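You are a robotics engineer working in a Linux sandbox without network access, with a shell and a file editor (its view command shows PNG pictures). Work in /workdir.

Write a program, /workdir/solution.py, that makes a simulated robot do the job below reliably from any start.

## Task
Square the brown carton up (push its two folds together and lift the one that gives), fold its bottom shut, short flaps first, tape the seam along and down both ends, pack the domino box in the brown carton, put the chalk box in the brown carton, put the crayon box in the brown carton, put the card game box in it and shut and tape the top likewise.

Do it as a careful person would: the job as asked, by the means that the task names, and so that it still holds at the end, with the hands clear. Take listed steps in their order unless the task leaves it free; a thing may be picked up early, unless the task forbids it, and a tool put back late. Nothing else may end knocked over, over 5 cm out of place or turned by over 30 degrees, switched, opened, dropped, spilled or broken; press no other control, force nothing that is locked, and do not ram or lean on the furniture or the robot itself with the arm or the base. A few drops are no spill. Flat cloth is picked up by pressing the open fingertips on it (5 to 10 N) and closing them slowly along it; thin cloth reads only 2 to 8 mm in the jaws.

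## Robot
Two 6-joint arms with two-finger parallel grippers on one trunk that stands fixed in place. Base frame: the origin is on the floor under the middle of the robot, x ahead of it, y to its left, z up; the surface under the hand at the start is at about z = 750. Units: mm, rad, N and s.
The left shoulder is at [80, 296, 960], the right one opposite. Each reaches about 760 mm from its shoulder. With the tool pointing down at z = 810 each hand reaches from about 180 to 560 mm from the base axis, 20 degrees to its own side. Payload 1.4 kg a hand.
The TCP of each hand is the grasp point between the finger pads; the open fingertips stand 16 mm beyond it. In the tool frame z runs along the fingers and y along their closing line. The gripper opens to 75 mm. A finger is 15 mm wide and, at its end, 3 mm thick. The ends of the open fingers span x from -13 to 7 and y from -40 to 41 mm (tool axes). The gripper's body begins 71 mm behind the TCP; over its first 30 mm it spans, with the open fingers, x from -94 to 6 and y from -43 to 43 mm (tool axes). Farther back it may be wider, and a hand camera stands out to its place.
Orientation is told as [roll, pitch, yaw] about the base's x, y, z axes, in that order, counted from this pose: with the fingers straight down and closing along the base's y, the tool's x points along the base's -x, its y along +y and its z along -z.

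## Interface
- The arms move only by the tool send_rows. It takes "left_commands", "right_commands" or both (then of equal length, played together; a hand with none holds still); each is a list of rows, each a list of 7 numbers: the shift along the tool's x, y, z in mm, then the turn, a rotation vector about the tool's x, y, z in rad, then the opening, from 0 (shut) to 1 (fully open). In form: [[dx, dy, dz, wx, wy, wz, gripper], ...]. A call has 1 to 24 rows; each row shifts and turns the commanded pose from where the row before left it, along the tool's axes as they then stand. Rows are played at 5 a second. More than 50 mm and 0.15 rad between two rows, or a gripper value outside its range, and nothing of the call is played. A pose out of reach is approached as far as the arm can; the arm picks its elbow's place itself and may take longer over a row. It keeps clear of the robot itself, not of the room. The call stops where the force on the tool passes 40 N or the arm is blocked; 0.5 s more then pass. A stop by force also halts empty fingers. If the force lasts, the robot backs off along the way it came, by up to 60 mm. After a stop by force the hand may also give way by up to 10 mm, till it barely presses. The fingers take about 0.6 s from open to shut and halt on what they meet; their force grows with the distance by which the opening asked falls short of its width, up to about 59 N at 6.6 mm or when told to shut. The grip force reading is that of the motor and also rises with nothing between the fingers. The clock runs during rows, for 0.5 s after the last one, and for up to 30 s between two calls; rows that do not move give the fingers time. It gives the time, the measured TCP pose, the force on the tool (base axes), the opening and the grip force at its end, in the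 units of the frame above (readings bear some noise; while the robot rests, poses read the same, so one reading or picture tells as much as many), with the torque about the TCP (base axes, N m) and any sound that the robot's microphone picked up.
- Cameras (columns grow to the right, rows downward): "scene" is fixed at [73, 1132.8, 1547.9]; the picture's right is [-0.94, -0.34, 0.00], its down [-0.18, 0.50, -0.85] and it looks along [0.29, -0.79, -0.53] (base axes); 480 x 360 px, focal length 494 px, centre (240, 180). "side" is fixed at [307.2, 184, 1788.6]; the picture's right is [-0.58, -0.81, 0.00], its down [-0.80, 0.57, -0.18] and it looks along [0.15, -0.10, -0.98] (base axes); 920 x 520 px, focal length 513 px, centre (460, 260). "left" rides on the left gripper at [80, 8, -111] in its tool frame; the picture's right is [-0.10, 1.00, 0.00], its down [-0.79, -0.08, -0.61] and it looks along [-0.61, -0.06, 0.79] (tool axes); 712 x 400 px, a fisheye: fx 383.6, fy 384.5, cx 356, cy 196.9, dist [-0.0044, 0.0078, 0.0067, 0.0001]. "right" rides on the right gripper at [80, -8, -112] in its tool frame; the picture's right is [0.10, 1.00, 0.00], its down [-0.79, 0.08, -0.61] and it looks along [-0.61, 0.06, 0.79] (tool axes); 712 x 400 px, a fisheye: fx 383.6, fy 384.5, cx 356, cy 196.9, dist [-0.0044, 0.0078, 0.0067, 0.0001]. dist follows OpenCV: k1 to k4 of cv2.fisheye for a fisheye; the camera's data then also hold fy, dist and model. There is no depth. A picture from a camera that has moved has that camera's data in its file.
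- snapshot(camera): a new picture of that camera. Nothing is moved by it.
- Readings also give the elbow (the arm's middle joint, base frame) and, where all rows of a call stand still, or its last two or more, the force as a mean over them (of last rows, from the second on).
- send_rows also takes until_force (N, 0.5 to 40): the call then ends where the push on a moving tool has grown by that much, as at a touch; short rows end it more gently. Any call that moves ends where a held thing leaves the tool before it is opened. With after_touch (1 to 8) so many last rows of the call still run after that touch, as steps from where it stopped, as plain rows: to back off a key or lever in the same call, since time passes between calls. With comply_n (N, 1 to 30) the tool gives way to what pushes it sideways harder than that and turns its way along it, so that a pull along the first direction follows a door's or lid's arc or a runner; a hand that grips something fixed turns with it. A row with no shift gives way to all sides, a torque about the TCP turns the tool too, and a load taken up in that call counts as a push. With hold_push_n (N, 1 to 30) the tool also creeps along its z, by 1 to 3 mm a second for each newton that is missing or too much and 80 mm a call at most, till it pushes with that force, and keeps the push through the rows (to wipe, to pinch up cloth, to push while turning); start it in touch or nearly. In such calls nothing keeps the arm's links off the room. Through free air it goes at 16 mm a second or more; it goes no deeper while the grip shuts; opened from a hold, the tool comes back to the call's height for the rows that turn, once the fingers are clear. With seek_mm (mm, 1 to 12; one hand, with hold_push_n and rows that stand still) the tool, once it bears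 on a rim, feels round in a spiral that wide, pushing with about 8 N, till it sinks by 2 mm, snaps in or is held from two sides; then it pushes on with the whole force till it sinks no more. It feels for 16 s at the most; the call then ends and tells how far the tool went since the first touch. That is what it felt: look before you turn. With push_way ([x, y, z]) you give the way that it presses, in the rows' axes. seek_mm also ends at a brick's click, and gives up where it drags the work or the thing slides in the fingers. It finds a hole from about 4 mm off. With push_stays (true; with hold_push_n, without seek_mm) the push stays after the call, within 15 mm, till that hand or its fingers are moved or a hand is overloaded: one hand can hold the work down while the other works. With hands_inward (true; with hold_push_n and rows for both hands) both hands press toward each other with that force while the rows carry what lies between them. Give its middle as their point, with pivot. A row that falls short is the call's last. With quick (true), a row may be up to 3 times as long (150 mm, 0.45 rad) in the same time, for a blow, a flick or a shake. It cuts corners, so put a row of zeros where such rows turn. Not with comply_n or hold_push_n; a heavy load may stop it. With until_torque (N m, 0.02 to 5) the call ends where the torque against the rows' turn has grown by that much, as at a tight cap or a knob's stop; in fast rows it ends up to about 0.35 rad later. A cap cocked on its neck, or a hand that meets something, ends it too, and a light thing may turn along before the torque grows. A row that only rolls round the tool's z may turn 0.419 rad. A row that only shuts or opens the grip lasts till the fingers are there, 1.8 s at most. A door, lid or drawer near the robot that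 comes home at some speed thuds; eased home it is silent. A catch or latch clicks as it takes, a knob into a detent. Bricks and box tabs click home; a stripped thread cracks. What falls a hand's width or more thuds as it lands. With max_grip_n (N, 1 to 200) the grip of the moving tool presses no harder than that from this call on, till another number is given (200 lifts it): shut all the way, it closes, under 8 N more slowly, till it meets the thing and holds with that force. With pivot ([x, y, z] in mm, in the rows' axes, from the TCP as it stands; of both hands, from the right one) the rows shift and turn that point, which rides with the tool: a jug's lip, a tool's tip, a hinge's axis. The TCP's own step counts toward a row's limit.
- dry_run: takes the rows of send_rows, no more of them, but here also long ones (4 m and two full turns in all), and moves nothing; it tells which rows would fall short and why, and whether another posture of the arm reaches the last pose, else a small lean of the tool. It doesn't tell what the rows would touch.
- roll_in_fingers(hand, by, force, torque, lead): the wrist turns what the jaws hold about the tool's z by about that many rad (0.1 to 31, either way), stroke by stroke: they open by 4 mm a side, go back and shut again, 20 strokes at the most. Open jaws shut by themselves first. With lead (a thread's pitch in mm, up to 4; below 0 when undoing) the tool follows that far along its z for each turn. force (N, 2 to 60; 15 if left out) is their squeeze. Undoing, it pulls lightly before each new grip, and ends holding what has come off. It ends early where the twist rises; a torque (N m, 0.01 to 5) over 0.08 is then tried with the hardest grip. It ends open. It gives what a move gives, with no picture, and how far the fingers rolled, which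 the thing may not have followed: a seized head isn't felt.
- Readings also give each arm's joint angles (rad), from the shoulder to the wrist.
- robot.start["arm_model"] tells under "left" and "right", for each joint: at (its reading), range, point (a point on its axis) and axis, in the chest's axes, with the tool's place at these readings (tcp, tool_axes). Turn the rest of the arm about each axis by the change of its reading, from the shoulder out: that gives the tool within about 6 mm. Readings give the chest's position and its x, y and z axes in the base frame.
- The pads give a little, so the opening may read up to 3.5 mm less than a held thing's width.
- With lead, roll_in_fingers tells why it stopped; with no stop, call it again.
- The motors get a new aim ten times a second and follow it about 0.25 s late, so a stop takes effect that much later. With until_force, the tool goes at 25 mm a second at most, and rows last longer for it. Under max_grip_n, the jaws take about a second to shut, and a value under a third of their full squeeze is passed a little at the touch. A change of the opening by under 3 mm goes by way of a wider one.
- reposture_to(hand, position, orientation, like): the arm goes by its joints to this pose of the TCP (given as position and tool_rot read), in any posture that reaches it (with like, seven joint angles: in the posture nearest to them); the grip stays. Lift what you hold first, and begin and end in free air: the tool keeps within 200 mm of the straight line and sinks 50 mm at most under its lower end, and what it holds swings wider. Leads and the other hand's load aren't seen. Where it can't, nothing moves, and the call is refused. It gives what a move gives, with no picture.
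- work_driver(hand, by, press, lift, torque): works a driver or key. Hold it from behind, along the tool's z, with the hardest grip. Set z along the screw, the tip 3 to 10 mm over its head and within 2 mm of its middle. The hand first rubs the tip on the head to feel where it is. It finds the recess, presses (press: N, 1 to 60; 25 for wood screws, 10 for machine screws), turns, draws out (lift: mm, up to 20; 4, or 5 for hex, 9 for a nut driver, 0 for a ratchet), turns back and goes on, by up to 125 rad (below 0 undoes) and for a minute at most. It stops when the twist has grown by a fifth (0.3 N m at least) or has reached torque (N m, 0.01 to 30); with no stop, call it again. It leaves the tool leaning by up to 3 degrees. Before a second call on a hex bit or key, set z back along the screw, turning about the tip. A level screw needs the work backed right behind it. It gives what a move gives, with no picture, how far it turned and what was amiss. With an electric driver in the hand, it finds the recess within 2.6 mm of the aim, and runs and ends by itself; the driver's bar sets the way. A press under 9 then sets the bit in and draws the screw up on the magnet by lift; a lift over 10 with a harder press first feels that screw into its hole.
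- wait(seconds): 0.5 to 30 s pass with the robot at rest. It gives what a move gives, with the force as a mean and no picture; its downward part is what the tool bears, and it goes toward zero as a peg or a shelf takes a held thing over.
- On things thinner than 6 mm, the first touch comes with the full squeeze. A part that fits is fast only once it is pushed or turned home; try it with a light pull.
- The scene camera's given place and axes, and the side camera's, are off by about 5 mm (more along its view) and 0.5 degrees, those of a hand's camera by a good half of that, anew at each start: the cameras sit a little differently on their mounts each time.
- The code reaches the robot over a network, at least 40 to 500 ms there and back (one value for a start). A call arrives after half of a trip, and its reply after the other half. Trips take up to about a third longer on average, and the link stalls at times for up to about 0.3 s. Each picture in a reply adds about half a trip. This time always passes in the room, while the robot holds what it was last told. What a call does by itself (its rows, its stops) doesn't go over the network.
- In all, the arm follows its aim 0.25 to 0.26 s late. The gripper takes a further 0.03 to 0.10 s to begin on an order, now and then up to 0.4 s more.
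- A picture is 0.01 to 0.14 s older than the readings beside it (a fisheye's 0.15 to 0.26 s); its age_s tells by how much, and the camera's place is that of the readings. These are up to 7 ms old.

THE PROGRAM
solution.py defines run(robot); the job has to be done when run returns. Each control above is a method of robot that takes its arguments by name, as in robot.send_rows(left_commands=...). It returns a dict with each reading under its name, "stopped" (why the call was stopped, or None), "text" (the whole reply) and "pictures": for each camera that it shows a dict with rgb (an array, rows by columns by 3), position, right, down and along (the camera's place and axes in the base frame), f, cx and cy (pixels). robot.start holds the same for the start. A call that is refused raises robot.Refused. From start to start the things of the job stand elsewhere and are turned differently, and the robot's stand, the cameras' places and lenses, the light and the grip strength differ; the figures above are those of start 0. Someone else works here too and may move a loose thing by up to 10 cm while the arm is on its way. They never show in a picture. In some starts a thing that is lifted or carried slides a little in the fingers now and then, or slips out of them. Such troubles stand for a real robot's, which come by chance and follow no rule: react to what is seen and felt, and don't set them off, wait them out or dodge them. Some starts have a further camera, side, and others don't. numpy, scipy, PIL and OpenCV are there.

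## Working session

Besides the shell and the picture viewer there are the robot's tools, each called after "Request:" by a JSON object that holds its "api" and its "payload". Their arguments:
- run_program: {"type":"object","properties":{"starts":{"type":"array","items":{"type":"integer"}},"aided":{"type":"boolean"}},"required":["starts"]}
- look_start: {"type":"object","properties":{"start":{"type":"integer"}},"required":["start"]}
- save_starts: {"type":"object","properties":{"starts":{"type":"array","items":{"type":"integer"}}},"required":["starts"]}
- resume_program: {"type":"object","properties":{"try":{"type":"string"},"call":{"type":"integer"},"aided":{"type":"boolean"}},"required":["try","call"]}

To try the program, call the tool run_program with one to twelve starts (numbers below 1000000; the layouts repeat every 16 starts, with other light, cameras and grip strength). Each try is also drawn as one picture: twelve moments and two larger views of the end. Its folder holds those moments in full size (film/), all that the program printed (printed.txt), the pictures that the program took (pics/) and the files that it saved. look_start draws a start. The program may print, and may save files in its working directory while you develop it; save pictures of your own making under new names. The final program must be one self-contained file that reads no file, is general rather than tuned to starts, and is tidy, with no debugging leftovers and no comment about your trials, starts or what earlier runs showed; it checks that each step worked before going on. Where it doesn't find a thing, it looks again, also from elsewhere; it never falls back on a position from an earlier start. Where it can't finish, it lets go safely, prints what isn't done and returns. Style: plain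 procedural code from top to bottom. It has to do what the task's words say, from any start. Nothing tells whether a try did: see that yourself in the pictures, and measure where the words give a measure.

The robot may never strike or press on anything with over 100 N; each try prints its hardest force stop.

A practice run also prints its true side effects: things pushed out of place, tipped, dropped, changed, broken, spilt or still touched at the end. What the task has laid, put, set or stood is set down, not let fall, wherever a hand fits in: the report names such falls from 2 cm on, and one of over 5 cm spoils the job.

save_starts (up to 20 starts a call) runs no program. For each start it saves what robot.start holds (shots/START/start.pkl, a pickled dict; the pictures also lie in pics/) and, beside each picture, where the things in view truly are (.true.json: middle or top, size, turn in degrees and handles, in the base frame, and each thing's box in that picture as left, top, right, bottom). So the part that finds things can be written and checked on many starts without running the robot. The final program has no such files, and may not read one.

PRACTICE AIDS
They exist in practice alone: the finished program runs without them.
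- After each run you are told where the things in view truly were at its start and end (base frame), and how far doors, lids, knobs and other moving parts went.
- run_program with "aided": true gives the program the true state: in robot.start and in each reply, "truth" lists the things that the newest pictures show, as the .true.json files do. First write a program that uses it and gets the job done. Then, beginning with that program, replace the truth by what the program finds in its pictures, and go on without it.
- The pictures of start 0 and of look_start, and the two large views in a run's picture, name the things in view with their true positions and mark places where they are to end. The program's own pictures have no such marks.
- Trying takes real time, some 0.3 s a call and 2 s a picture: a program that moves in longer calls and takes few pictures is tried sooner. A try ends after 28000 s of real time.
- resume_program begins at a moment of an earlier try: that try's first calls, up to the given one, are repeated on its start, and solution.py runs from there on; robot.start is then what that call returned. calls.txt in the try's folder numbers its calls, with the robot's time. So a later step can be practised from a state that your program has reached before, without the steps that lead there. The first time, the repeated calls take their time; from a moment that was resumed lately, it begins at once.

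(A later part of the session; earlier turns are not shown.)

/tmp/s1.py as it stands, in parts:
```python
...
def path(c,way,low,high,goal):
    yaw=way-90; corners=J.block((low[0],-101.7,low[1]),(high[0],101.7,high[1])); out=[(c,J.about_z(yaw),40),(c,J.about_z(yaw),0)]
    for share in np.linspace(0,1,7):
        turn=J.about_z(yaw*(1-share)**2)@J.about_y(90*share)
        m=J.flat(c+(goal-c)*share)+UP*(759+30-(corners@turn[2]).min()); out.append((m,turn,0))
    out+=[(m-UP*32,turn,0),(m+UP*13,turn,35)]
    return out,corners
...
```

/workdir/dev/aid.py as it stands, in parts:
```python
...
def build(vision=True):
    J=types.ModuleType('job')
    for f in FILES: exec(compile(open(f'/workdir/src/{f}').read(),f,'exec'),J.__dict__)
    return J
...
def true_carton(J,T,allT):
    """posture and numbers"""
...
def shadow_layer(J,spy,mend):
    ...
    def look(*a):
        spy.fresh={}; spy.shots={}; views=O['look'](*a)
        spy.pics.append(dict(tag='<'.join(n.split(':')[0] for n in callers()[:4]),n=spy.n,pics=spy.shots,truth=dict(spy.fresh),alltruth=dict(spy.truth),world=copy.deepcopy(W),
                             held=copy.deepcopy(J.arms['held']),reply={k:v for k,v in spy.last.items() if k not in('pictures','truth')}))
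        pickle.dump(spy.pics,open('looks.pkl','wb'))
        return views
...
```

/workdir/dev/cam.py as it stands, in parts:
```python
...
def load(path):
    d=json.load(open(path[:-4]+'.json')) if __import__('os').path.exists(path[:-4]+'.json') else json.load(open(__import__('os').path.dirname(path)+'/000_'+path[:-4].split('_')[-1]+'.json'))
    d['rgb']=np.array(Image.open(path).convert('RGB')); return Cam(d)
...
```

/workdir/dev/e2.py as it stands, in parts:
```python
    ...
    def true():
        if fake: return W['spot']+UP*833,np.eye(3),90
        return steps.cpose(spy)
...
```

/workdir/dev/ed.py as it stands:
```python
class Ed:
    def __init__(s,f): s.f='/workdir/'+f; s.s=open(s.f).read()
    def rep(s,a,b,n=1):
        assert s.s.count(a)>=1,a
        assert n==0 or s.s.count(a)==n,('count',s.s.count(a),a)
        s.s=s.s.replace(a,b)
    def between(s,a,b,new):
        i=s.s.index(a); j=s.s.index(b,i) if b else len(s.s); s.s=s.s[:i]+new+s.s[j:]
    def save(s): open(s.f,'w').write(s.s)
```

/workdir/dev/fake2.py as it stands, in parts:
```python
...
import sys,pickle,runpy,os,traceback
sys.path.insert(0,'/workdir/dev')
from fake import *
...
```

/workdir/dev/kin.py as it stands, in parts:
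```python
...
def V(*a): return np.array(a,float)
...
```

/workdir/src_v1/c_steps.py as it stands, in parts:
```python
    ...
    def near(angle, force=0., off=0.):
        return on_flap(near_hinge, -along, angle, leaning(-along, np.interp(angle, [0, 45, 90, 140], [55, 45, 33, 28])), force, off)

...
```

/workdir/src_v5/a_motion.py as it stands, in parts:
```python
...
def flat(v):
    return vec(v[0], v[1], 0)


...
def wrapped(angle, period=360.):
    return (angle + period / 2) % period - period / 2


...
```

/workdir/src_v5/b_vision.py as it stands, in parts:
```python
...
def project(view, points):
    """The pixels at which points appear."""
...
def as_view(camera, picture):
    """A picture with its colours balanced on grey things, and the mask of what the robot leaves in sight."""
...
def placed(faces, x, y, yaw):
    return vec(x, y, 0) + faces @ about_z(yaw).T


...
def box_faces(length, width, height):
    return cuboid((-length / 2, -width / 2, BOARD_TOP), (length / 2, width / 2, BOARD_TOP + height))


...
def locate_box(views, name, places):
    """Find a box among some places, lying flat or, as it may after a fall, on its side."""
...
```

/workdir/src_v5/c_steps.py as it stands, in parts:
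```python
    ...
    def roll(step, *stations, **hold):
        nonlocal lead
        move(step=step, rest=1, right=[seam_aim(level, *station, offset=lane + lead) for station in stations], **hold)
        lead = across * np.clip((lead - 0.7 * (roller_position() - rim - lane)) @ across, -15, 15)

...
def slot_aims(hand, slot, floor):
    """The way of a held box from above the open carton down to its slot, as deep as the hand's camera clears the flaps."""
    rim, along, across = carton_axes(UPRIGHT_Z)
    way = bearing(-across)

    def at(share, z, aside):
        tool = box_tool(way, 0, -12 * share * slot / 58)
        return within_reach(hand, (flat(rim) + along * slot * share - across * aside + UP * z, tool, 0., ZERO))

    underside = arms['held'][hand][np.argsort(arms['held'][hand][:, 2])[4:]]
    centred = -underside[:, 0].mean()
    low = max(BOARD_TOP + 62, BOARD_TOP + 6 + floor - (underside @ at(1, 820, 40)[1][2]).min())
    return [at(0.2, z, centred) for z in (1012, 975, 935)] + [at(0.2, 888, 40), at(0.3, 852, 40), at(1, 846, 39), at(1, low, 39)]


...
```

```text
truly, at the end (base frame, mm): brown carton middle [472.0, 12.0, 811.0], turned -92.0 degrees; domino box middle [399.0, 75.0, 784.0], turned 179.0 degrees; chalk box middle [377.0, -41.0, 781.0], turned 174.0 degrees; crayon box middle [441.0, 9.0, 812.0], turned -2.0 degrees; card game box middle [409.0, 11.0, 805.0], turned 178.0 degrees; brown carton left top flap middle [403.0, 112.0, 894.0], turned to 6.9 degrees (shut 90.0, open 0.0); brown carton right top flap middle [398.0, -87.0, 894.0], turned to 1.5 degrees (shut 90.0, open 0.0); brown carton back top flap middle [364.0, 15.0, 868.0], turned to 79.6 degrees (shut 90.0, open 0.0); brown carton back wall middle [329.0, 16.0, 811.0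], turned to 90.3 degrees (shut 90.0, open 0.0); brown carton left wall middle [403.0, 116.0, 811.0], turned to 89.7 degrees (shut 90.0, open 0.0); brown carton right wall middle [398.0, -88.0, 811.0], turned to 89.7 degrees (shut 90.0, open 0.0); brown carton front top flap middle [473.0, 12.0, 898.0], turned to -0.4 degrees (shut 90.0, open 0.0); brown carton left bottom flap middle [403.0, 80.0, 764.0], turned to 89.7 degrees (shut 90.0, open 0.0); brown carton right bottom flap middle [399.0, -52.0, 764.0], turned to 89.7 degrees (shut 90.0, open 0.0); brown carton front bottom flap middle [437.0, 13.0, 761.0], turned to 90.0 degrees (shut 90.0, open 0.0); black work board middle [480.0, 96.0, 754.0], turned -90.0 degrees
truly, parts that move: brown carton left bottom flap turns from 90 (shut) to 0 (open) degrees: 0 at the start, 0 to 143.9 on the way, 89.7 at the end; brown carton front bottom flap turns from 90 (shut) to 0 (open) degrees: 0 at the start, 0 to 90.3 on the way, 90 at the end; brown carton left wall turns from 90 (shut) to 0 (open) degrees: 2 at the start, 2 to 135 on the way, 89.7 at the end; brown carton back bottom flap turns from 90 (shut) to 0 (open) degrees: 0 at the start, -1.3 to 90.3 on the way, 90 at the end; brown carton left top flap turns from 90 (shut) to 0 (open) degrees: 0 at the start, 0 to 18.3 on the way, 6.9 at the end; brown carton right bottom flap turns from 90 (shut) to 0 (open) degrees: -0 at the start, -0 to 142.3 on the way, 89.7 at the end; brown carton front top flap turns from 90 (shut) to 0 (open) degrees: 0 at the start, -2.1 to 3.1 on the way, -0.4 at the end; brown carton back wall turns from 90 (shut) to 0 (open) degrees: 178 at the start, 45 to 178 on the way, 90.3 at the end
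Gave up (the short flaps do not stay folded). Not done: fold the top shut; tape the top; put the tape gun back; end
t 828.7 cpu 76 MB 303 C 401 14 811 top -0.00 0.00 1.00 az 88 th 90 b 90 90 90 ? t 7 2 -0 80

start 33: the program ran to its end; ended at 753 s after 517 calls; force stops 0; side effects: none; picture: runs/054_start33/film.png
truly, at the start (base frame, mm): brown carton middle [390.0, -20.0, 761.0], turned -90.0 degrees; domino box middle [510.0, 218.0, 777.0], turned 137.0 degrees; brown carton inside top [345.0, -20.0, 832.0], turned -90.0 degrees; chalk box middle [345.0, -323.0, 774.0], turned 108.0 degrees; crayon box middle [341.0, 237.0, 773.0], turned -31.0 degrees; card game box middle [497.0, -297.0, 771.0], turned -7.0 degrees; brown carton back bottom flap middle [304.0, -160.0, 770.0], turned to 0.0 degrees (shut 90.0, open 0.0); brown carton back wall middle [390.0, -160.0, 770.0], turned to 178.0 degrees (shut 90.0, open 0.0); black work board middle [390.0, -90.0, 754.0], turned -90.0 degrees; brown carton front bottom flap middle [304.0, -20.0, 761.0], turned to 0.0 degrees (shut 90.0, open 0.0); brown carton left bottom flap middle [308.0, 10.0, 767.0], turned to 0.0 degrees (shut 90.0, open 0.0); brown carton left wall middle [390.0, 10.0, 767.0], turned to 2.0 degrees (shut 90.0, open 0.0); brown carton back top flap middle [476.0, -160.0, 770.0], turned to 0.0 degrees (shut 90.0, open 0.0); brown carton front top flap middle [476.0, -20.0, 761.0], turned to 0.0 degrees (shut 90.0, open 0.0); brown carton left top flap middle [472.0, 10.0, 767.0], turned to 0.0 degrees (shut 90.0, open 0.0); base tier left door middle [343.0, 380.0, 871.0], turned to 0.0 degrees (shut 0.0, open 150.0)
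truly, at the end (base frame, mm): brown carton middle [485.0, -4.0, 811.0], turned -91.0 degrees; domino box middle [416.0, 58.0, 784.0], turned -179.0 degrees; chalk box middle [402.0, -64.0, 781.0], turned 179.0 degrees; crayon box middle [445.0, -4.0, 810.0], turned 179.0 degrees; card game box middle [417.0, -4.0, 804.0], turned -1.0 degrees; brown carton right top flap middle [411.0, -84.0, 886.0], turned to 38.2 degrees (shut 90.0, open 0.0); brown carton left top flap middle [415.0, 76.0, 886.0], turned to 37.8 degrees (shut 90.0, open 0.0); brown carton back top flap middle [374.0, -5.0, 848.0], turned to 113.3 degrees (shut 90.0, open 0.0); brown carton back wall middle [341.0, -4.0, 811.0], turned to 91.4 degrees (shut 90.0, open 0.0); brown carton right wall middle [410.0, -106.0, 811.0], turned to 88.6 degrees (shut 90.0, open 0.0); brown carton left wall middle [415.0, 98.0, 811.0], turned to 88.6 degrees (shut 90.0, open 0.0); base tier left door middle [343.0, 380.0, 871.0], turned to 0.0 degrees (shut 0.0, open 150.0); brown carton front top flap middle [486.0, -4.0, 898.0], turned to -1.4 degrees (shut 90.0, open 0.0); base tier front snap bead middle [453.0, 382.0, 967.0], slid to 0.0 (shut 0.0, open 4.0); black work board middle [390.0, -90.0, 754.0], turned -90.0 degrees; brown carton right bottom flap middle [411.0, -70.0, 764.0], turned to 89.7 degrees (shut 90.0, open 0.0)
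truly, parts that move: brown carton back bottom flap turns from 90 (shut) to 0 (open) degrees: 0 at the start, 0 to 90.3 on the way, 90 at the end; brown carton back wall turns from 90 (shut) to 0 (open) degrees: 178 at the start, 45 to 178 on the way, 91.4 at the end; brown carton front bottom flap turns from 90 (shut) to 0 (open) degrees: 0 at the start, 0 to 90.4 on the way, 90 at the end; brown carton left bottom flap turns from 90 (shut) to 0 (open) degrees: 0 at the start, 0 to 142.7 on the way, 89.7 at the end; brown carton left wall turns from 90 (shut) to 0 (open) degrees: 2 at the start, 2 to 135 on the way, 88.6 at the end; brown carton back top flap turns from 90 (shut) to 0 (open) degrees: 0 at the start, -1.9 to 147.7 on the way, 113.3 at the end; brown carton front top flap turns from 90 (shut) to 0 (open) degrees: 0 at the start, -2.8 to 2.8 on the way, -1.4 at the end; brown carton left top flap turns from 90 (shut) to 0 (open) degrees: 0 at the start, 0 to 83 on the way, 37.8 at the end
Gave up (the short flaps do not stay folded). Not done: fold the top shut; tape the top; put the tape gun back; end
t 753.2 cpu 53 MB 300 C 413 -4 811 top -0.00 -0.00 1.00 az 89 th 89 b ? 90 ? ? t 38 38 -1 113

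start 34: the program ran to its end; ended at 856 s after 563 calls; force stops 0; side effects: chalk box was let fall 4 cm into its place; picture: runs/054_start34/film.png
truly, at the start (base frame, mm): domino box middle [629.0, 297.0, 777.0], turned 171.0 degrees; brown carton inside top [445.0, 80.0, 832.0], turned -90.0 degrees; chalk box middle [423.0, -220.0, 774.0], turned 179.0 degrees; crayon box middle [482.0, 348.0, 773.0], turned 139.0 degrees; card game box middle [535.0, -225.0, 771.0], turned 5.0 degrees; brown carton back bottom flap middle [404.0, -60.0, 770.0], turned to 0.0 degrees (shut 90.0, open 0.0); brown carton right bottom flap middle [408.0, -90.0, 763.0], turned to -0.0 degrees (shut 90.0, open 0.0); brown carton left bottom flap middle [408.0, 110.0, 767.0], turned to 0.0 degrees (shut 90.0, open 0.0); brown carton front bottom flap middle [404.0, 80.0, 761.0], turned to 0.0 degrees (shut 90.0, open 0.0); brown carton back wall middle [490.0, -60.0, 770.0], turned to 178.0 degrees (shut 90.0, open 0.0); brown carton right wall middle [490.0, -90.0, 763.0], turned to 2.0 degrees (shut 90.0, open 0.0); black work board middle [490.0, 10.0, 754.0], turned -90.0 degrees; brown carton left wall middle [490.0, 110.0, 767.0], turned to 2.0 degrees (shut 90.0, open 0.0); base tier left door middle [436.0, 487.0, 871.0], turned to 0.0 degrees (shut 0.0, open 150.0); brown carton back top flap middle [576.0, -60.0, 770.0], turned to 0.0 degrees (shut 90.0, open 0.0); brown carton right top flap middle [572.0, -90.0, 763.0], turned to -0.0 degrees (shut 90.0, open 0.0)
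truly, at the end (base frame, mm): brown carton middle [437.0, 0.0, 811.0], turned -106.0 degrees; domino box middle [383.0, 87.0, 784.0], turned 172.0 degrees; brown carton inside top [368.0, 20.0, 767.0], turned -106.0 degrees; chalk box middle [410.0, 29.0, 806.0], turned 81.0 degrees; crayon box middle [409.0, -40.0, 815.0], turned 74.0 degrees; card game box middle [360.0, -14.0, 828.0], turned -16.0 degrees; brown carton right top flap middle [346.0, -54.0, 881.0], turned to 49.6 degrees (shut 90.0, open 0.0); brown carton left top flap middle [389.0, 90.0, 882.0], turned to 49.1 degrees (shut 90.0, open 0.0); brown carton back top flap middle [317.0, 30.0, 832.0], turned to 146.8 degrees (shut 90.0, open 0.0); brown carton back wall middle [298.0, 36.0, 811.0], turned to 91.9 degrees (shut 90.0, open 0.0); brown carton right wall middle [340.0, -80.0, 811.0], turned to 88.1 degrees (shut 90.0, open 0.0); brown carton front top flap middle [438.0, 0.0, 898.0], turned to -1.3 degrees (shut 90.0, open 0.0); brown carton left wall middle [396.0, 116.0, 811.0], turned to 88.1 degrees (shut 90.0, open 0.0); brown carton left bottom flap middle [387.0, 81.0, 764.0], turned to 89.7 degrees (shut 90.0, open 0.0); brown carton back bottom flap middle [332.0, 26.0, 761.0], turned to 90.0 degrees (shut 90.0, open 0.0); brown carton front bottom flap middle [403.0, 10.0, 761.0], turned to 90.0 degrees (shut 90.0, open 0.0)
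truly, parts that move: brown carton back bottom flap turns from 90 (shut) to 0 (open) degrees: 0 at the start, -0.9 to 90.3 on the way, 90 at the end; brown carton right bottom flap turns from 90 (shut) to 0 (open) degrees: -0 at the start, -0 to 143.4 on the way, 89.7 at the end; brown carton left bottom flap turns from 90 (shut) to 0 (open) degrees: 0 at the start, 0 to 143.3 on the way, 89.7 at the end; brown carton front bottom flap turns from 90 (shut) to 0 (open) degrees: 0 at the start, -0.5 to 90.3 on the way, 90 at the end; brown carton back wall turns from 90 (shut) to 0 (open) degrees: 178 at the start, 45 to 178 on the way, 91.9 at the end; brown carton right wall turns from 90 (shut) to 0 (open) degrees: 2 at the start, 2 to 135 on the way, 88.1 at the end; brown carton left wall turns from 90 (shut) to 0 (open) degrees: 2 at the start, 2 to 135 on the way, 88.1 at the end; base tier left door turns from 0 (shut) to 150 (open) degrees: 0 at the start, 0 to 0 on the way, 0 at the end
Gave up (the short flaps do not stay folded). Not done: fold the top shut; tape the top; put the tape gun back; end
t 855.6 cpu 60 MB 301 C 368 18 811 top -0.00 -0.00 1.00 az 74 th 88 b 90 ? 90 90 t 49 50 -1 147

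start 36: the program ran to its end; ended at 785 s after 535 calls; force stops 0; side effects: none; picture: runs/054_start36/film.png
truly, at the start (base frame, mm): brown carton middle [390.0, 180.0, 761.0], turned -90.0 degrees; domino box middle [539.0, 381.0, 777.0], turned -23.0 degrees; brown carton inside top [345.0, 180.0, 832.0], turned -90.0 degrees; chalk box middle [247.0, -127.0, 774.0], turned -58.0 degrees; crayon box middle [348.0, 376.0, 773.0], turned -96.0 degrees; card game box middle [550.0, 43.0, 771.0], turned -99.0 degrees; brown carton back bottom flap middle [304.0, 40.0, 770.0], turned to 0.0 degrees (shut 90.0, open 0.0); brown carton back wall middle [390.0, 40.0, 770.0], turned to 178.0 degrees (shut 90.0, open 0.0); brown carton left bottom flap middle [308.0, 210.0, 767.0], turned to 0.0 degrees (shut 90.0, open 0.0); black work board middle [390.0, 110.0, 754.0], turned -90.0 degrees; brown carton front bottom flap middle [304.0, 180.0, 761.0], turned to 0.0 degrees (shut 90.0, open 0.0); brown carton left wall middle [390.0, 210.0, 767.0], turned to 2.0 degrees (shut 90.0, open 0.0); brown carton back top flap middle [476.0, 40.0, 770.0], turned to 0.0 degrees (shut 90.0, open 0.0); brown carton left top flap middle [472.0, 210.0, 767.0], turned to 0.0 degrees (shut 90.0, open 0.0); brown carton front top flap middle [476.0, 180.0, 761.0], turned to 0.0 degrees (shut 90.0, open 0.0); base tier left door middle [336.0, 587.0, 871.0], turned to 0.0 degrees (shut 0.0, open 150.0)
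truly, at the end (base frame, mm): brown carton middle [477.0, 18.0, 811.0], turned -92.0 degrees; domino box middle [404.0, 83.0, 784.0], turned 0.0 degrees; chalk box middle [384.0, -41.0, 781.0], turned 174.0 degrees; crayon box middle [461.0, 17.0, 810.0], turned -16.0 degrees; card game box middle [407.0, 21.0, 828.0], turned 178.0 degrees; brown carton left top flap middle [408.0, 94.0, 882.0], turned to 48.6 degrees (shut 90.0, open 0.0); brown carton right top flap middle [402.0, -56.0, 881.0], turned to 49.8 degrees (shut 90.0, open 0.0); brown carton back top flap middle [352.0, 19.0, 832.0], turned to 146.8 degrees (shut 90.0, open 0.0); brown carton back wall middle [333.0, 20.0, 811.0], turned to 91.4 degrees (shut 90.0, open 0.0); brown carton left wall middle [408.0, 121.0, 811.0], turned to 88.6 degrees (shut 90.0, open 0.0); brown carton front top flap middle [477.0, 18.0, 898.0], turned to -1.4 degrees (shut 90.0, open 0.0); brown carton right wall middle [401.0, -83.0, 811.0], turned to 88.6 degrees (shut 90.0, open 0.0); black work board middle [390.0, 110.0, 754.0], turned -90.0 degrees; brown carton right bottom flap middle [402.0, -47.0, 764.0], turned to 89.7 degrees (shut 90.0, open 0.0); red tape gun middle [532.0, -305.0, 788.0], turned 65.0 degrees
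truly, parts that move: brown carton back bottom flap turns from 90 (shut) to 0 (open) degrees: 0 at the start, -0.4 to 90.3 on the way, 90.1 at the end; brown carton back wall turns from 90 (shut) to 0 (open) degrees: 178 at the start, 45 to 178 on the way, 91.4 at the end; brown carton left bottom flap turns from 90 (shut) to 0 (open) degrees: 0 at the start, 0 to 142.9 on the way, 89.8 at the end; brown carton front bottom flap turns from 90 (shut) to 0 (open) degrees: 0 at the start, 0 to 90.3 on the way, 90 at the end; brown carton left wall turns from 90 (shut) to 0 (open) degrees: 2 at the start, 2 to 135 on the way, 88.6 at the end; brown carton back top flap turns from 90 (shut) to 0 (open) degrees: 0 at the start, -3.3 to 147.7 on the way, 146.8 at the end; brown carton left top flap turns from 90 (shut) to 0 (open) degrees: 0 at the start, -1.1 to 83.1 on the way, 48.6 at the end; brown carton front top flap turns from 90 (shut) to 0 (open) degrees: 0 at the start, -5.2 to 4.7 on the way, -1.4 at the end
Gave up (the short flaps do not stay folded). Not done: fold the top shut; tape the top; put the tape gun back; end
t 784.5 cpu 56 MB 302 C 405 19 811 top -0.00 -0.00 1.00 az 88 th 89 b ? 90 ? ? t 49 50 -1 147

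start 42: the program ran to its end; ended at 1164 s after 629 calls; force stops 0; side effects: none; picture: runs/054_start42/film.png
truly, at the start (base frame, mm): brown carton middle [440.0, 80.0, 761.0], turned -90.0 degrees; domino box middle [600.0, 174.0, 777.0], turned 98.0 degrees; brown carton inside top [395.0, 80.0, 832.0], turned -90.0 degrees; chalk box middle [350.0, -225.0, 774.0], turned 2.0 degrees; crayon box middle [330.0, 230.0, 773.0], turned 163.0 degrees; card game box middle [485.0, -225.0, 771.0], turned 5.0 degrees; brown carton back bottom flap middle [354.0, -60.0, 770.0], turned to 0.0 degrees (shut 90.0, open 0.0); brown carton back wall middle [440.0, -60.0, 770.0], turned to 178.0 degrees (shut 90.0, open 0.0); brown carton left bottom flap middle [358.0, 110.0, 767.0], turned to 0.0 degrees (shut 90.0, open 0.0); brown carton front bottom flap middle [354.0, 80.0, 761.0], turned to 0.0 degrees (shut 90.0, open 0.0); black work board middle [440.0, 10.0, 754.0], turned -90.0 degrees; brown carton left wall middle [440.0, 110.0, 767.0], turned to 2.0 degrees (shut 90.0, open 0.0); brown carton back top flap middle [526.0, -60.0, 770.0], turned to 0.0 degrees (shut 90.0, open 0.0); brown carton left top flap middle [522.0, 110.0, 767.0], turned to 0.0 degrees (shut 90.0, open 0.0); brown carton front top flap middle [526.0, 80.0, 761.0], turned to 0.0 degrees (shut 90.0, open 0.0); base tier left door middle [386.0, 487.0, 871.0], turned to 0.0 degrees (shut 0.0, open 150.0)
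truly, at the end (base frame, mm): brown carton middle [440.0, 86.0, 811.0], turned -28.0 degrees; brown carton left top flap middle [349.0, 54.0, 858.0], turned to 89.9 degrees (shut 90.0, open 0.0); brown carton left wall middle [317.0, 70.0, 811.0], turned to 89.3 degrees (shut 90.0, open 0.0); brown carton back top flap middle [391.0, -10.0, 862.0], turned to 90.1 degrees (shut 90.0, open 0.0); brown carton front top flap middle [424.0, 55.0, 862.0], turned to 90.3 degrees (shut 90.0, open 0.0); brown carton back wall middle [374.0, -41.0, 811.0], turned to 90.7 degrees (shut 90.0, open 0.0); brown carton right top flap middle [465.0, -9.0, 858.0], turned to 89.9 degrees (shut 90.0, open 0.0); brown carton right wall middle [497.0, -26.0, 811.0], turned to 89.3 degrees (shut 90.0, open 0.0); black work board middle [440.0, 10.0, 754.0], turned -90.0 degrees; base tier left door middle [386.0, 487.0, 871.0], turned to 0.0 degrees (shut 0.0, open 150.0); red tape gun middle [448.0, -352.0, 788.0], turned 0.0 degrees; base tier front snap bead middle [495.0, 489.0, 967.0], slid to 0.0 (shut 0.0, open 4.0)
truly, parts that move: brown carton back bottom flap turns from 90 (shut) to 0 (open) degrees: 0 at the start, -0.1 to 90.3 on the way, 90 at the end; brown carton back wall turns from 90 (shut) to 0 (open) degrees: 178 at the start, 45 to 178 on the way, 90.7 at the end; brown carton left bottom flap turns from 90 (shut) to 0 (open) degrees: 0 at the start, 0 to 140.3 on the way, 89.7 at the end; brown carton front bottom flap turns from 90 (shut) to 0 (open) degrees: 0 at the start, 0 to 90.4 on the way, 90 at the end; brown carton left wall turns from 90 (shut) to 0 (open) degrees: 2 at the start, 2 to 135 on the way, 89.3 at the end; brown carton back top flap turns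 from 90 (shut) to 0 (open) degrees: 0 at the start, -1.7 to 90.4 on the way, 90.1 at the end; brown carton left top flap turns from 90 (shut) to 0 (open) degrees: 0 at the start, 0 to 139.3 on the way, 89.9 at the end; brown carton front top flap turns from 90 (shut) to 0 (open) degrees: 0 at the start, -0.5 to 90.3 on the way, 90.3 at the end
All steps are done.
t 1160.8 cpu 63 MB 302 C 407 22 811 top 0.00 0.00 1.00 az 152 th 89 b ? ? ? ? t 90 90 90 90
```

```bash
cd /workdir; for s in 43 47 38 39 41 32 33 34 36 42; do echo "== $s"; grep FAIL runs/054_start$s/vis.txt | cut -c1-190 | head -6; done
```

```text
== 43
37 c381 FAIL is_packed False 0.02 cpu1
42 c428 FAIL is_packed False 0.00 cpu1
43 c437 FAIL back_off Stopped('stopped in row 10 (right hand): the force on the tool passed its limit at 41 N (the readings are from after the stop); the commanded pose is  fold_short_flaps:
45 c465 FAIL back_off Stopped('stopped in row 3 (right hand): the force on the tool passed its limit at 40 N (the readings are from after the stop); the commanded pose is n fold_short_flaps:
46 c477 FAIL back_off Trouble('the short flaps do not stay folded') repeat:636<fold_flaps:640<run:969 None cpu0
== 47
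31 c339 FAIL back_off Stopped('an arm fell short') drag_box:150<pick_box:204<put_in_carton:894<attempt:26 None cpu0
34 c364 FAIL back_off Stopped('an arm fell short') drag_box:150<pick_box:204<put_in_carton:894<attempt:26 None cpu0
34 c368 FAIL back_off Stopped('an arm fell short') back_off:20<attempt:28<pack_box:925<run:969 None cpu0
== 38
5 c26 FAIL chalk box see_box e 2.2 -8.4 -0.7  ((0.99),[(0.86),(0.26)]) cpu2
6 c33 FAIL chalk box see_box e -1.7 -8.0 0.4  ((1.00),[(0.84),(0.16)]) cpu0
27 c261 FAIL roller -6.3 -10.9 -1.0 e -3.5 -10.2 5.1 (([1.8,-0.5,0.2,-3.6]),(0.74)) cpu1
29 c310 FAIL is_taped False [(0.35),(0.66),(1.0)] cpu0
43 c445 FAIL is_packed False 0.03 cpu1
47 c481 FAIL is_packed False 0.00 cpu1
== 39
14 c125 FAIL back_off Stopped('the left hand cannot reach') turn_for_taping:596<attempt:26 None cpu0
15 c133 FAIL back_off Stopped('the left hand cannot reach') turn_for_taping:596<attempt:26 None cpu0
16 c141 FAIL back_off Stopped('the left hand cannot reach') turn_for_taping:596<attempt:26 None cpu0
17 c149 FAIL back_off Trouble('the carton does not turn') repeat:636<fold_flaps:641<run:969 None cpu0
== 41
19 c180 FAIL back_off Stopped('stopped in row 7 (right hand): the held thing left the tool; the commanded pose is now the measured one') lay_gun:712<take_gun:747<apply_tape:842<attempt:26 No
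20 c191 FAIL carton 880.0 e -2.8 -0.5 -0.2 flaps 90 90 90 90 true 53 88 53 88 ((0.68),[(0.68),(0.68)]) cpu1
40 c399 FAIL is_packed False 0.03 cpu1
== 32
5 c26 FAIL chalk box see_box e 31.3 -2.7 -0.3  ((0.72),[(0.52),(0.23)]) cpu2
7 c46 FAIL chalk box find_box e 0.0 0.0 0.0  None cpu1
14 c106 FAIL card game box see_box e 6.0 -4.5 0.4  ((0.72),[(0.81),(0.07)]) cpu2
27 c257 FAIL back_off Stopped('stopped in row 7 (right hand): the held thing left the tool; the commanded pose is now the measured one') lay_gun:712<take_gun:747<apply_tape:842<attempt:26 No
28 c268 FAIL carton 880.0 e 1.1 0.8 0.3 flaps 90 90 90 90 true 53 88 53 88 ((0.57),[(0.55),(0.55),(0.57),(0.58)]) cpu1
52 c510 FAIL is_packed False 0.02 cpu0
== 33
11 c79 FAIL back_off Stopped('stopped in row 13 (right hand): the arm was blocked; the commanded pose is now the measured one') raise_corner:382<open_tube:385<attempt:26 None cpu0
15 c117 FAIL chalk box find_box e -3.4 -8.7 2.0  ((1.47),[(0.69),(0.45)]) cpu1
39 c404 FAIL is_packed False 0.04 cpu1
47 c473 FAIL is_packed False 0.02 cpu1
51 c514 FAIL back_off Trouble('the short flaps do not stay folded') repeat:636<fold_flaps:640<run:969 None cpu0
== 34
46 c464 FAIL back_off Stopped('stopped in row 3 (right hand): the held thing left the tool; the commanded pose is now the measured one') lift_away:124<put_in_carton:895<attempt:26 None cpu0
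56 c560 FAIL back_off Trouble('the short flaps do not stay folded') repeat:636<fold_flaps:640<run:969 None cpu0
== 36
24 c226 FAIL roller -5.7 -8.2 -2.4 e 6.3 -7.2 -1.1 (([2.5,-1.4,3.1,-2.]),(0.58)) cpu1
39 c398 FAIL back_off Stopped('stopped in row 2 (left hand): the held thing left the tool; the commanded pose is now the measured one') lift_away:124<put_in_carton:895<attempt:26 None cpu0
45 c452 FAIL is_packed False 0.04 cpu1
49 c491 FAIL is_packed False 0.03 cpu1
53 c532 FAIL back_off Trouble('the short flaps do not stay folded') repeat:636<fold_flaps:640<run:969 None cpu0
== 42
39 c408 FAIL is_packed False 0.04 cpu1
```

```bash
cd /workdir; awk '/STEP 8/,/STEP 9/' runs/054_start33/trace.txt | grep -v "look:" | sed 's/ top .* az/ az/; s/ th .* t / t /' | cut -c1-170
```

```text
STEP 8 call 409 t 594.8
410 t598 approach:119<grip_box:174 l[4 -0 -0 F -0 -0 1 w75] | C 406 -4 811 az 89 t 0 -1 ? 1 
411 t599 approach:120<grip_box:174 l[4 0 1 F 0 -0 0 w75] | C 406 -4 811 az 89 t 0 -1 ? 1 
416 t602 grip_box:178<pick_box:207 l[5 -0 1 F 0 -0 1 w75] | C 406 -4 811 az 89 t 0 -1 ? 1 
417 t603 grip_box:179<pick_box:207 l[3 0 -2 F 1 0 -0 w75] | C 406 -4 811 az 89 t 0 -1 ? 1 
418 t604 grip_box:179<pick_box:207 l[1 1 -3 F 0 -0 -1 w75] | C 406 -4 811 az 89 t 0 -1 ? 1 
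419 t604 grip_box:179<pick_box:207 l[3 1 -1 F -0 1 0 w75] | C 406 -4 811 az 89 t 0 -1 ? 1 
424 t608 grip_box:183<pick_box:207 l[4 -1 1 F 1 0 -0 w75] | C 406 -4 811 az 89 t 0 -1 ? 1 
425 t610 grip_box:187<pick_box:207 l[3 -0 -0 F 1 -1 2 w49] | C 406 -4 811 az 89 t 0 -1 ? 1 
426 t611 grip_box:192<pick_box:207 l[-2 1 -4 F -0 0 -1 w49] | C 406 -4 811 az 89 t 0 -1 ? 1 cray 337 238 822 y-32 t1 
427 t612 lift_away:124<put_in_carton:895 l[-0 -0 -4 F -1 0 -1 w49] | C 406 -4 811 az 89 t 0 -1 ? 1 cray 338 237 902 y-32 t1 
428 t615 put_in_carton:898<pack_box:925 l[0 3 -2 F -1 1 -3 w49] | C 406 -4 812 az 89 t 0 -1 1 1 cray 363 1 988 y-4 t14 
429 t616 put_in_carton:899<pack_box:925 l[2 2 -2 F -1 0 -1 w49] | C 406 -4 812 az 89 t 0 -1 1 1 cray 365 -2 989 y-4 t14 
430 t618 put_in_carton:900<pack_box:925 l[29 -1 20 F 3 -1 3 w49] | C 406 -4 811 az 89 t 0 -1 -2 79 cray 427 -4 886 y-1 t15 
431 t621 put_in_carton:902<pack_box:925 l[27 -3 49 F -0 0 18 w49] | C 406 -5 811 az 88 t 0 -1 -2 111 cray 427 -4 850 y-1 t14 
432 t622 put_in_carton:906<pack_box:925 l[29 -7 47 F -1 1 16 w60] | C 407 -5 811 az 88 t 0 -1 -3 103 cray 431 -4 810 y-2 t89 
433 t625 put_in_carton:907<pack_box:925 l[3 1 -4 F 0 0 -1 w60] | C 406 -4 811 az 89 t 0 -1 -2 58 
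434 t626 is_packed:915<pack_box:926 l[1 -1 -1 F -2 2 -1 w75] | C 406 -4 811 az 89 t 0 -1 -2 58 
438 t629 is_packed:917<pack_box:926 l[4 -1 -1 F 1 -0 2 w75] | C 406 -4 811 az 89 t 0 -1 -2 58 
STEP 9 call 443 t 630.5
```

```bash
cd /workdir; cat > dev/v2.py <<'P'
"""vision harness for runs from 053 on"""
import sys,pickle,glob,copy,time,os
sys.path.insert(0,'/workdir/dev')
import numpy as np,cv2,aid,lay,steps,lib
from kin import *
J=aid.build(); W=J.world; UP=J.UP; ZERO=J.ZERO; fmt=aid.fmt
RUNS=sorted(r for r in (f.split('/')[-2] for f in glob.glob('/workdir/runs/*/looks.pkl')) if r>'054')
_c={}
def looks(run):
    if run not in _c:
        _c[run]=pickle.load(open(f'/workdir/runs/{run}/looks.pkl','rb'))
        for i,l in enumerate(_c[run]): l['run']=run; l['i']=i
    return _c[run]
def pic(l,c):
    p=l['pics'][c]; return {**p,'rgb':cv2.imread(f"/workdir/runs/{l['run']}/pics/{p['call']:03d}_{c}.png")[...,::-1].copy()}
def enter(l):
    J.arms.update(reply=l['reply'],held=l['held'],load={'left':None,'right':None},cameras=list(l['pics'])); W.clear(); W.update(copy.deepcopy(l['world']))
def views(l,cams=None):
    enter(l); return [J.as_view(c,pic(l,c)) for c in l['pics'] if not cams or c in cams]
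def each(tag,runs=None):
    for run in runs or RUNS:
        for l in looks(run):
            if l['tag'].startswith(tag) or ('<'+tag) in l['tag']: yield l
def nm(l): return f"{l['run'][:3]}_{l['run'].split('start')[1]}:{l['i']}"
def get(s):
    a,i=s.split(':'); a=a.split('_'); return looks(f'{a[0]}_start{a[1]}')[int(i)]
def tile(ims,path='/workdir/v/a.png',Wd=1500):
    w=max(i.shape[1] for i in ims); h=max(i.shape[0] for i in ims); n=max(1,min(len(ims),Wd//w)); O=np.zeros((h*((len(ims)+n-1)//n),w*n,3),np.uint8)
    for k,i in enumerate(ims): O[k//n*h:k//n*h+i.shape[0],k%n*w:k%n*w+i.shape[1]]=i
    cv2.imwrite(path,O)
def bgr(l,v): return pic(l,v['name'])['rgb'][...,::-1].copy()
def wire(im,v,faces,col=(255,0,255)):
    for f in faces:
        for a,b in zip(f,np.roll(f,1,0)):
            uv=J.project(v,np.linspace(a,b,12))
            if np.abs(uv).max()<3000: cv2.polylines(im,[np.round(uv*16).astype(np.int32)],False,col,1,cv2.LINE_AA,4)
    return im
def crop(im,v,p,half=(180,130),zoom=1):
    u=J.project(v,p[None])[0]; M=np.float32([[zoom,0,half[0]-u[0]*zoom],[0,zoom,half[1]-u[1]*zoom]]); return cv2.warpAffine(im,M,(2*half[0],2*half[1]),flags=cv2.INTER_CUBIC)
def tbox(l,n): t=l['alltruth'][n]; return J.flat(t['centre']),t['yaw']
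def tcarton(l): return aid.true_carton(J,l['truth'],l['alltruth'])
def err(got,true,per=180): return V(*(got[0]-true[0])[:2],J.wrapped(got[1]-true[1],per))
P
python - <<'P'
import sys; sys.path.insert(0,'/workdir/dev')
from ed import Ed
e=Ed('src/c_steps.py')
e.rep("underside = arms['held'][hand][np.argsort(arms['held'][hand][:, 2])[4:]]","underside = arms['held'][hand][::2]")
e.save()
from v2 import *
ims=[]
for s in ['054_38:5','054_38:6','054_33:15','054_32:7']:
    l=get(s); print(s,l['tag'],l['alltruth']['chalk box']['centre'],l['alltruth']['chalk box']['yaw'],l['alltruth']['chalk box'].get('tilt'))
    vs=views(l); t=tbox(l,'chalk box'); ok=J.locate_box(vs,'chalk box',J.near(t[0],110,12))
    for v in vs[-4:] if len(vs)==4 else vs+vs[:1]:
        im=bgr(l,v); wire(im,v,J.placed(J.box_faces(*J.BOXES['chalk box']),*t[0][:2],t[1]),(0,255,255))
        ims.append(crop(im,v,t[0]+UP*775,(185,120),1 if v['name'] in J.HANDS else 2.5))
tile(ims)
P
```

```text
054_38:5 see_box<box_stays<grip_box<pick_box [327.0, -137.0, 774.0] 112.0 0[ WARN:0@0.509] global loadsave.cpp:275 findDecoder imread_('/workdir/runs/054_start38/pics/024_left.png'): can't open/read file: check file path/integrity
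Traceback (most recent call last):
  File "<stdin>", line 10, in <module>
  File "/workdir/dev/v2.py", line 19, in views
    enter(l); return [J.as_view(c,pic(l,c)) for c in l['pics'] if not cams or c in cams]
                                  ~~~^^^^^
  File "/workdir/dev/v2.py", line 15, in pic
    p=l['pics'][c]; return {**p,'rgb':cv2.imread(f"/workdir/runs/{l['run']}/pics/{p['call']:03d}_{c}.png")[...,::-1].copy()}
                                      ~~~~~~~~~~~~~~~~~~~~~~~~~~~~~~~~~~~~~~~~~~~~~~~~~~~~~~~~~~~~~~~~~~~~^^^^^^^^^^
TypeError: 'NoneType' object is not subscriptable
```

View /workdir/v/a.png

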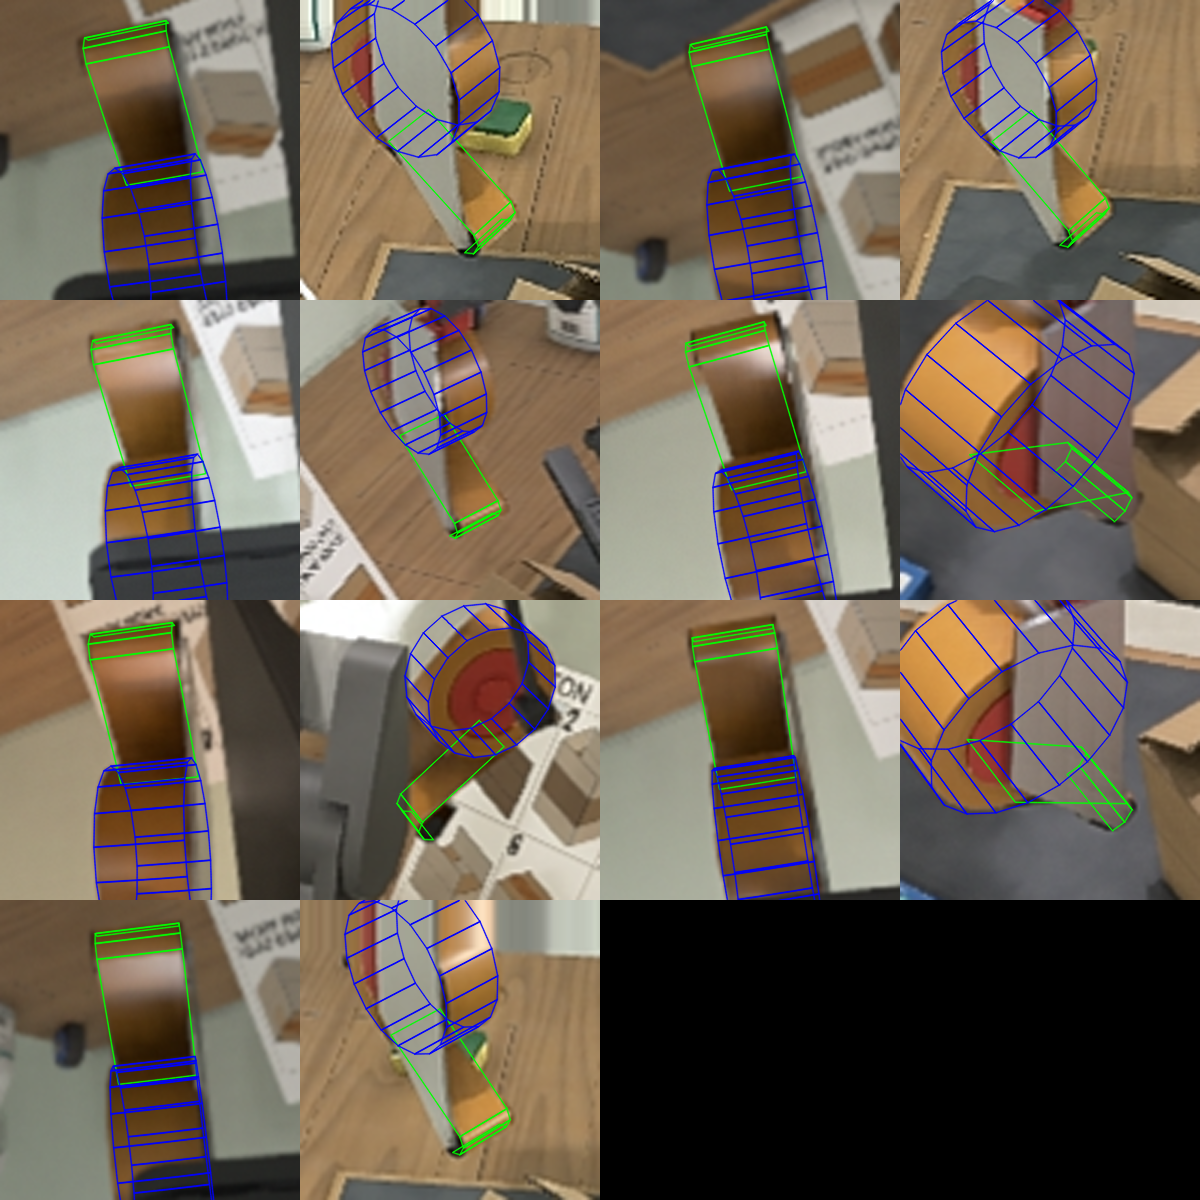

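```bash
cd /workdir; ls; ls runs | tail -15; ls runs/054_start38 | head -20; ls runs/054_start38/pics | head -20; ls runs/054_start38/pics | wc -l; wc -l src/*.py dev/*.py
```

```text
dev
pics
runs
shots
solution.py
src
src_v1
src_v2
src_v3
src_v4
src_v5
start0
v
052_start25
052_start3
052_start5
052_start8
053_start43
054_start32
054_start33
054_start34
054_start36
054_start38
054_start39
054_start41
054_start42
054_start43
054_start47
calls.txt
film
film.png
looks.pkl
marks.pkl
pics
printed.txt
solution.py
trace.txt
vis.txt
000_left.json
000_left.png
000_right.json
000_right.png
000_scene.json
000_scene.png
000_side.json
000_side.png
003_left.json
003_left.png
004_right.json
004_right.png
008_left.json
008_left.png
009_right.json
009_right.png
011_scene.json
011_scene.png
012_side.json
012_side.png
346
   462 src/a_motion.py
   595 src/b_vision.py
   975 src/c_steps.py
   183 dev/aid.py
   116 dev/aid_v4.py
    20 dev/arm2.py
    42 dev/cam.py
    33 dev/col.py
     8 dev/crop.py
    36 dev/e1.py
    55 dev/e2.py
    22 dev/e3.py
     9 dev/ed.py
    32 dev/fake.py
    75 dev/fake2.py
    15 dev/hand.py
    52 dev/kin.py
    29 dev/lay.py
   176 dev/lib.py
    12 dev/lk.py
    13 dev/mont.py
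    24 dev/s1.py
    26 dev/s10.py
     8 dev/s11.py
     8 dev/s12.py
    23 dev/s13.py
    12 dev/s2.py
    12 dev/s3.py
    15 dev/s4.py
    12 dev/s5.py
    26 dev/s6.py
    19 dev/s7.py
    15 dev/s8.py
    29 dev/s9.py
   177 dev/steps.py
     7 dev/t1.py
    42 dev/t10.py
    11 dev/t11.py
    17 dev/t12.py
    15 dev/t13.py
     6 dev/t14.py
    25 dev/t15.py
    29 dev/t16.py
    15 dev/t16_.py
    22 dev/t17.py
    24 dev/t18.py
    15 dev/t19.py
     9 dev/t2.py
    17 dev/t20.py
    17 dev/t21.py
    20 dev/t22.py
    12 dev/t23.py
    21 dev/t24.py
    13 dev/t25.py
    12 dev/t26.py
    14 dev/t27.py
    15 dev/t28.py
    15 dev/t29.py
    17 dev/t3.py
    23 dev/t4.py
     8 dev/t5.py
    11 dev/t6.py
     5 dev/t7.py
    10 dev/t8.py
     8 dev/t9.py
    42 dev/v2.py
    81 dev/vh.py
    36 dev/x1.py
  4000 total
```

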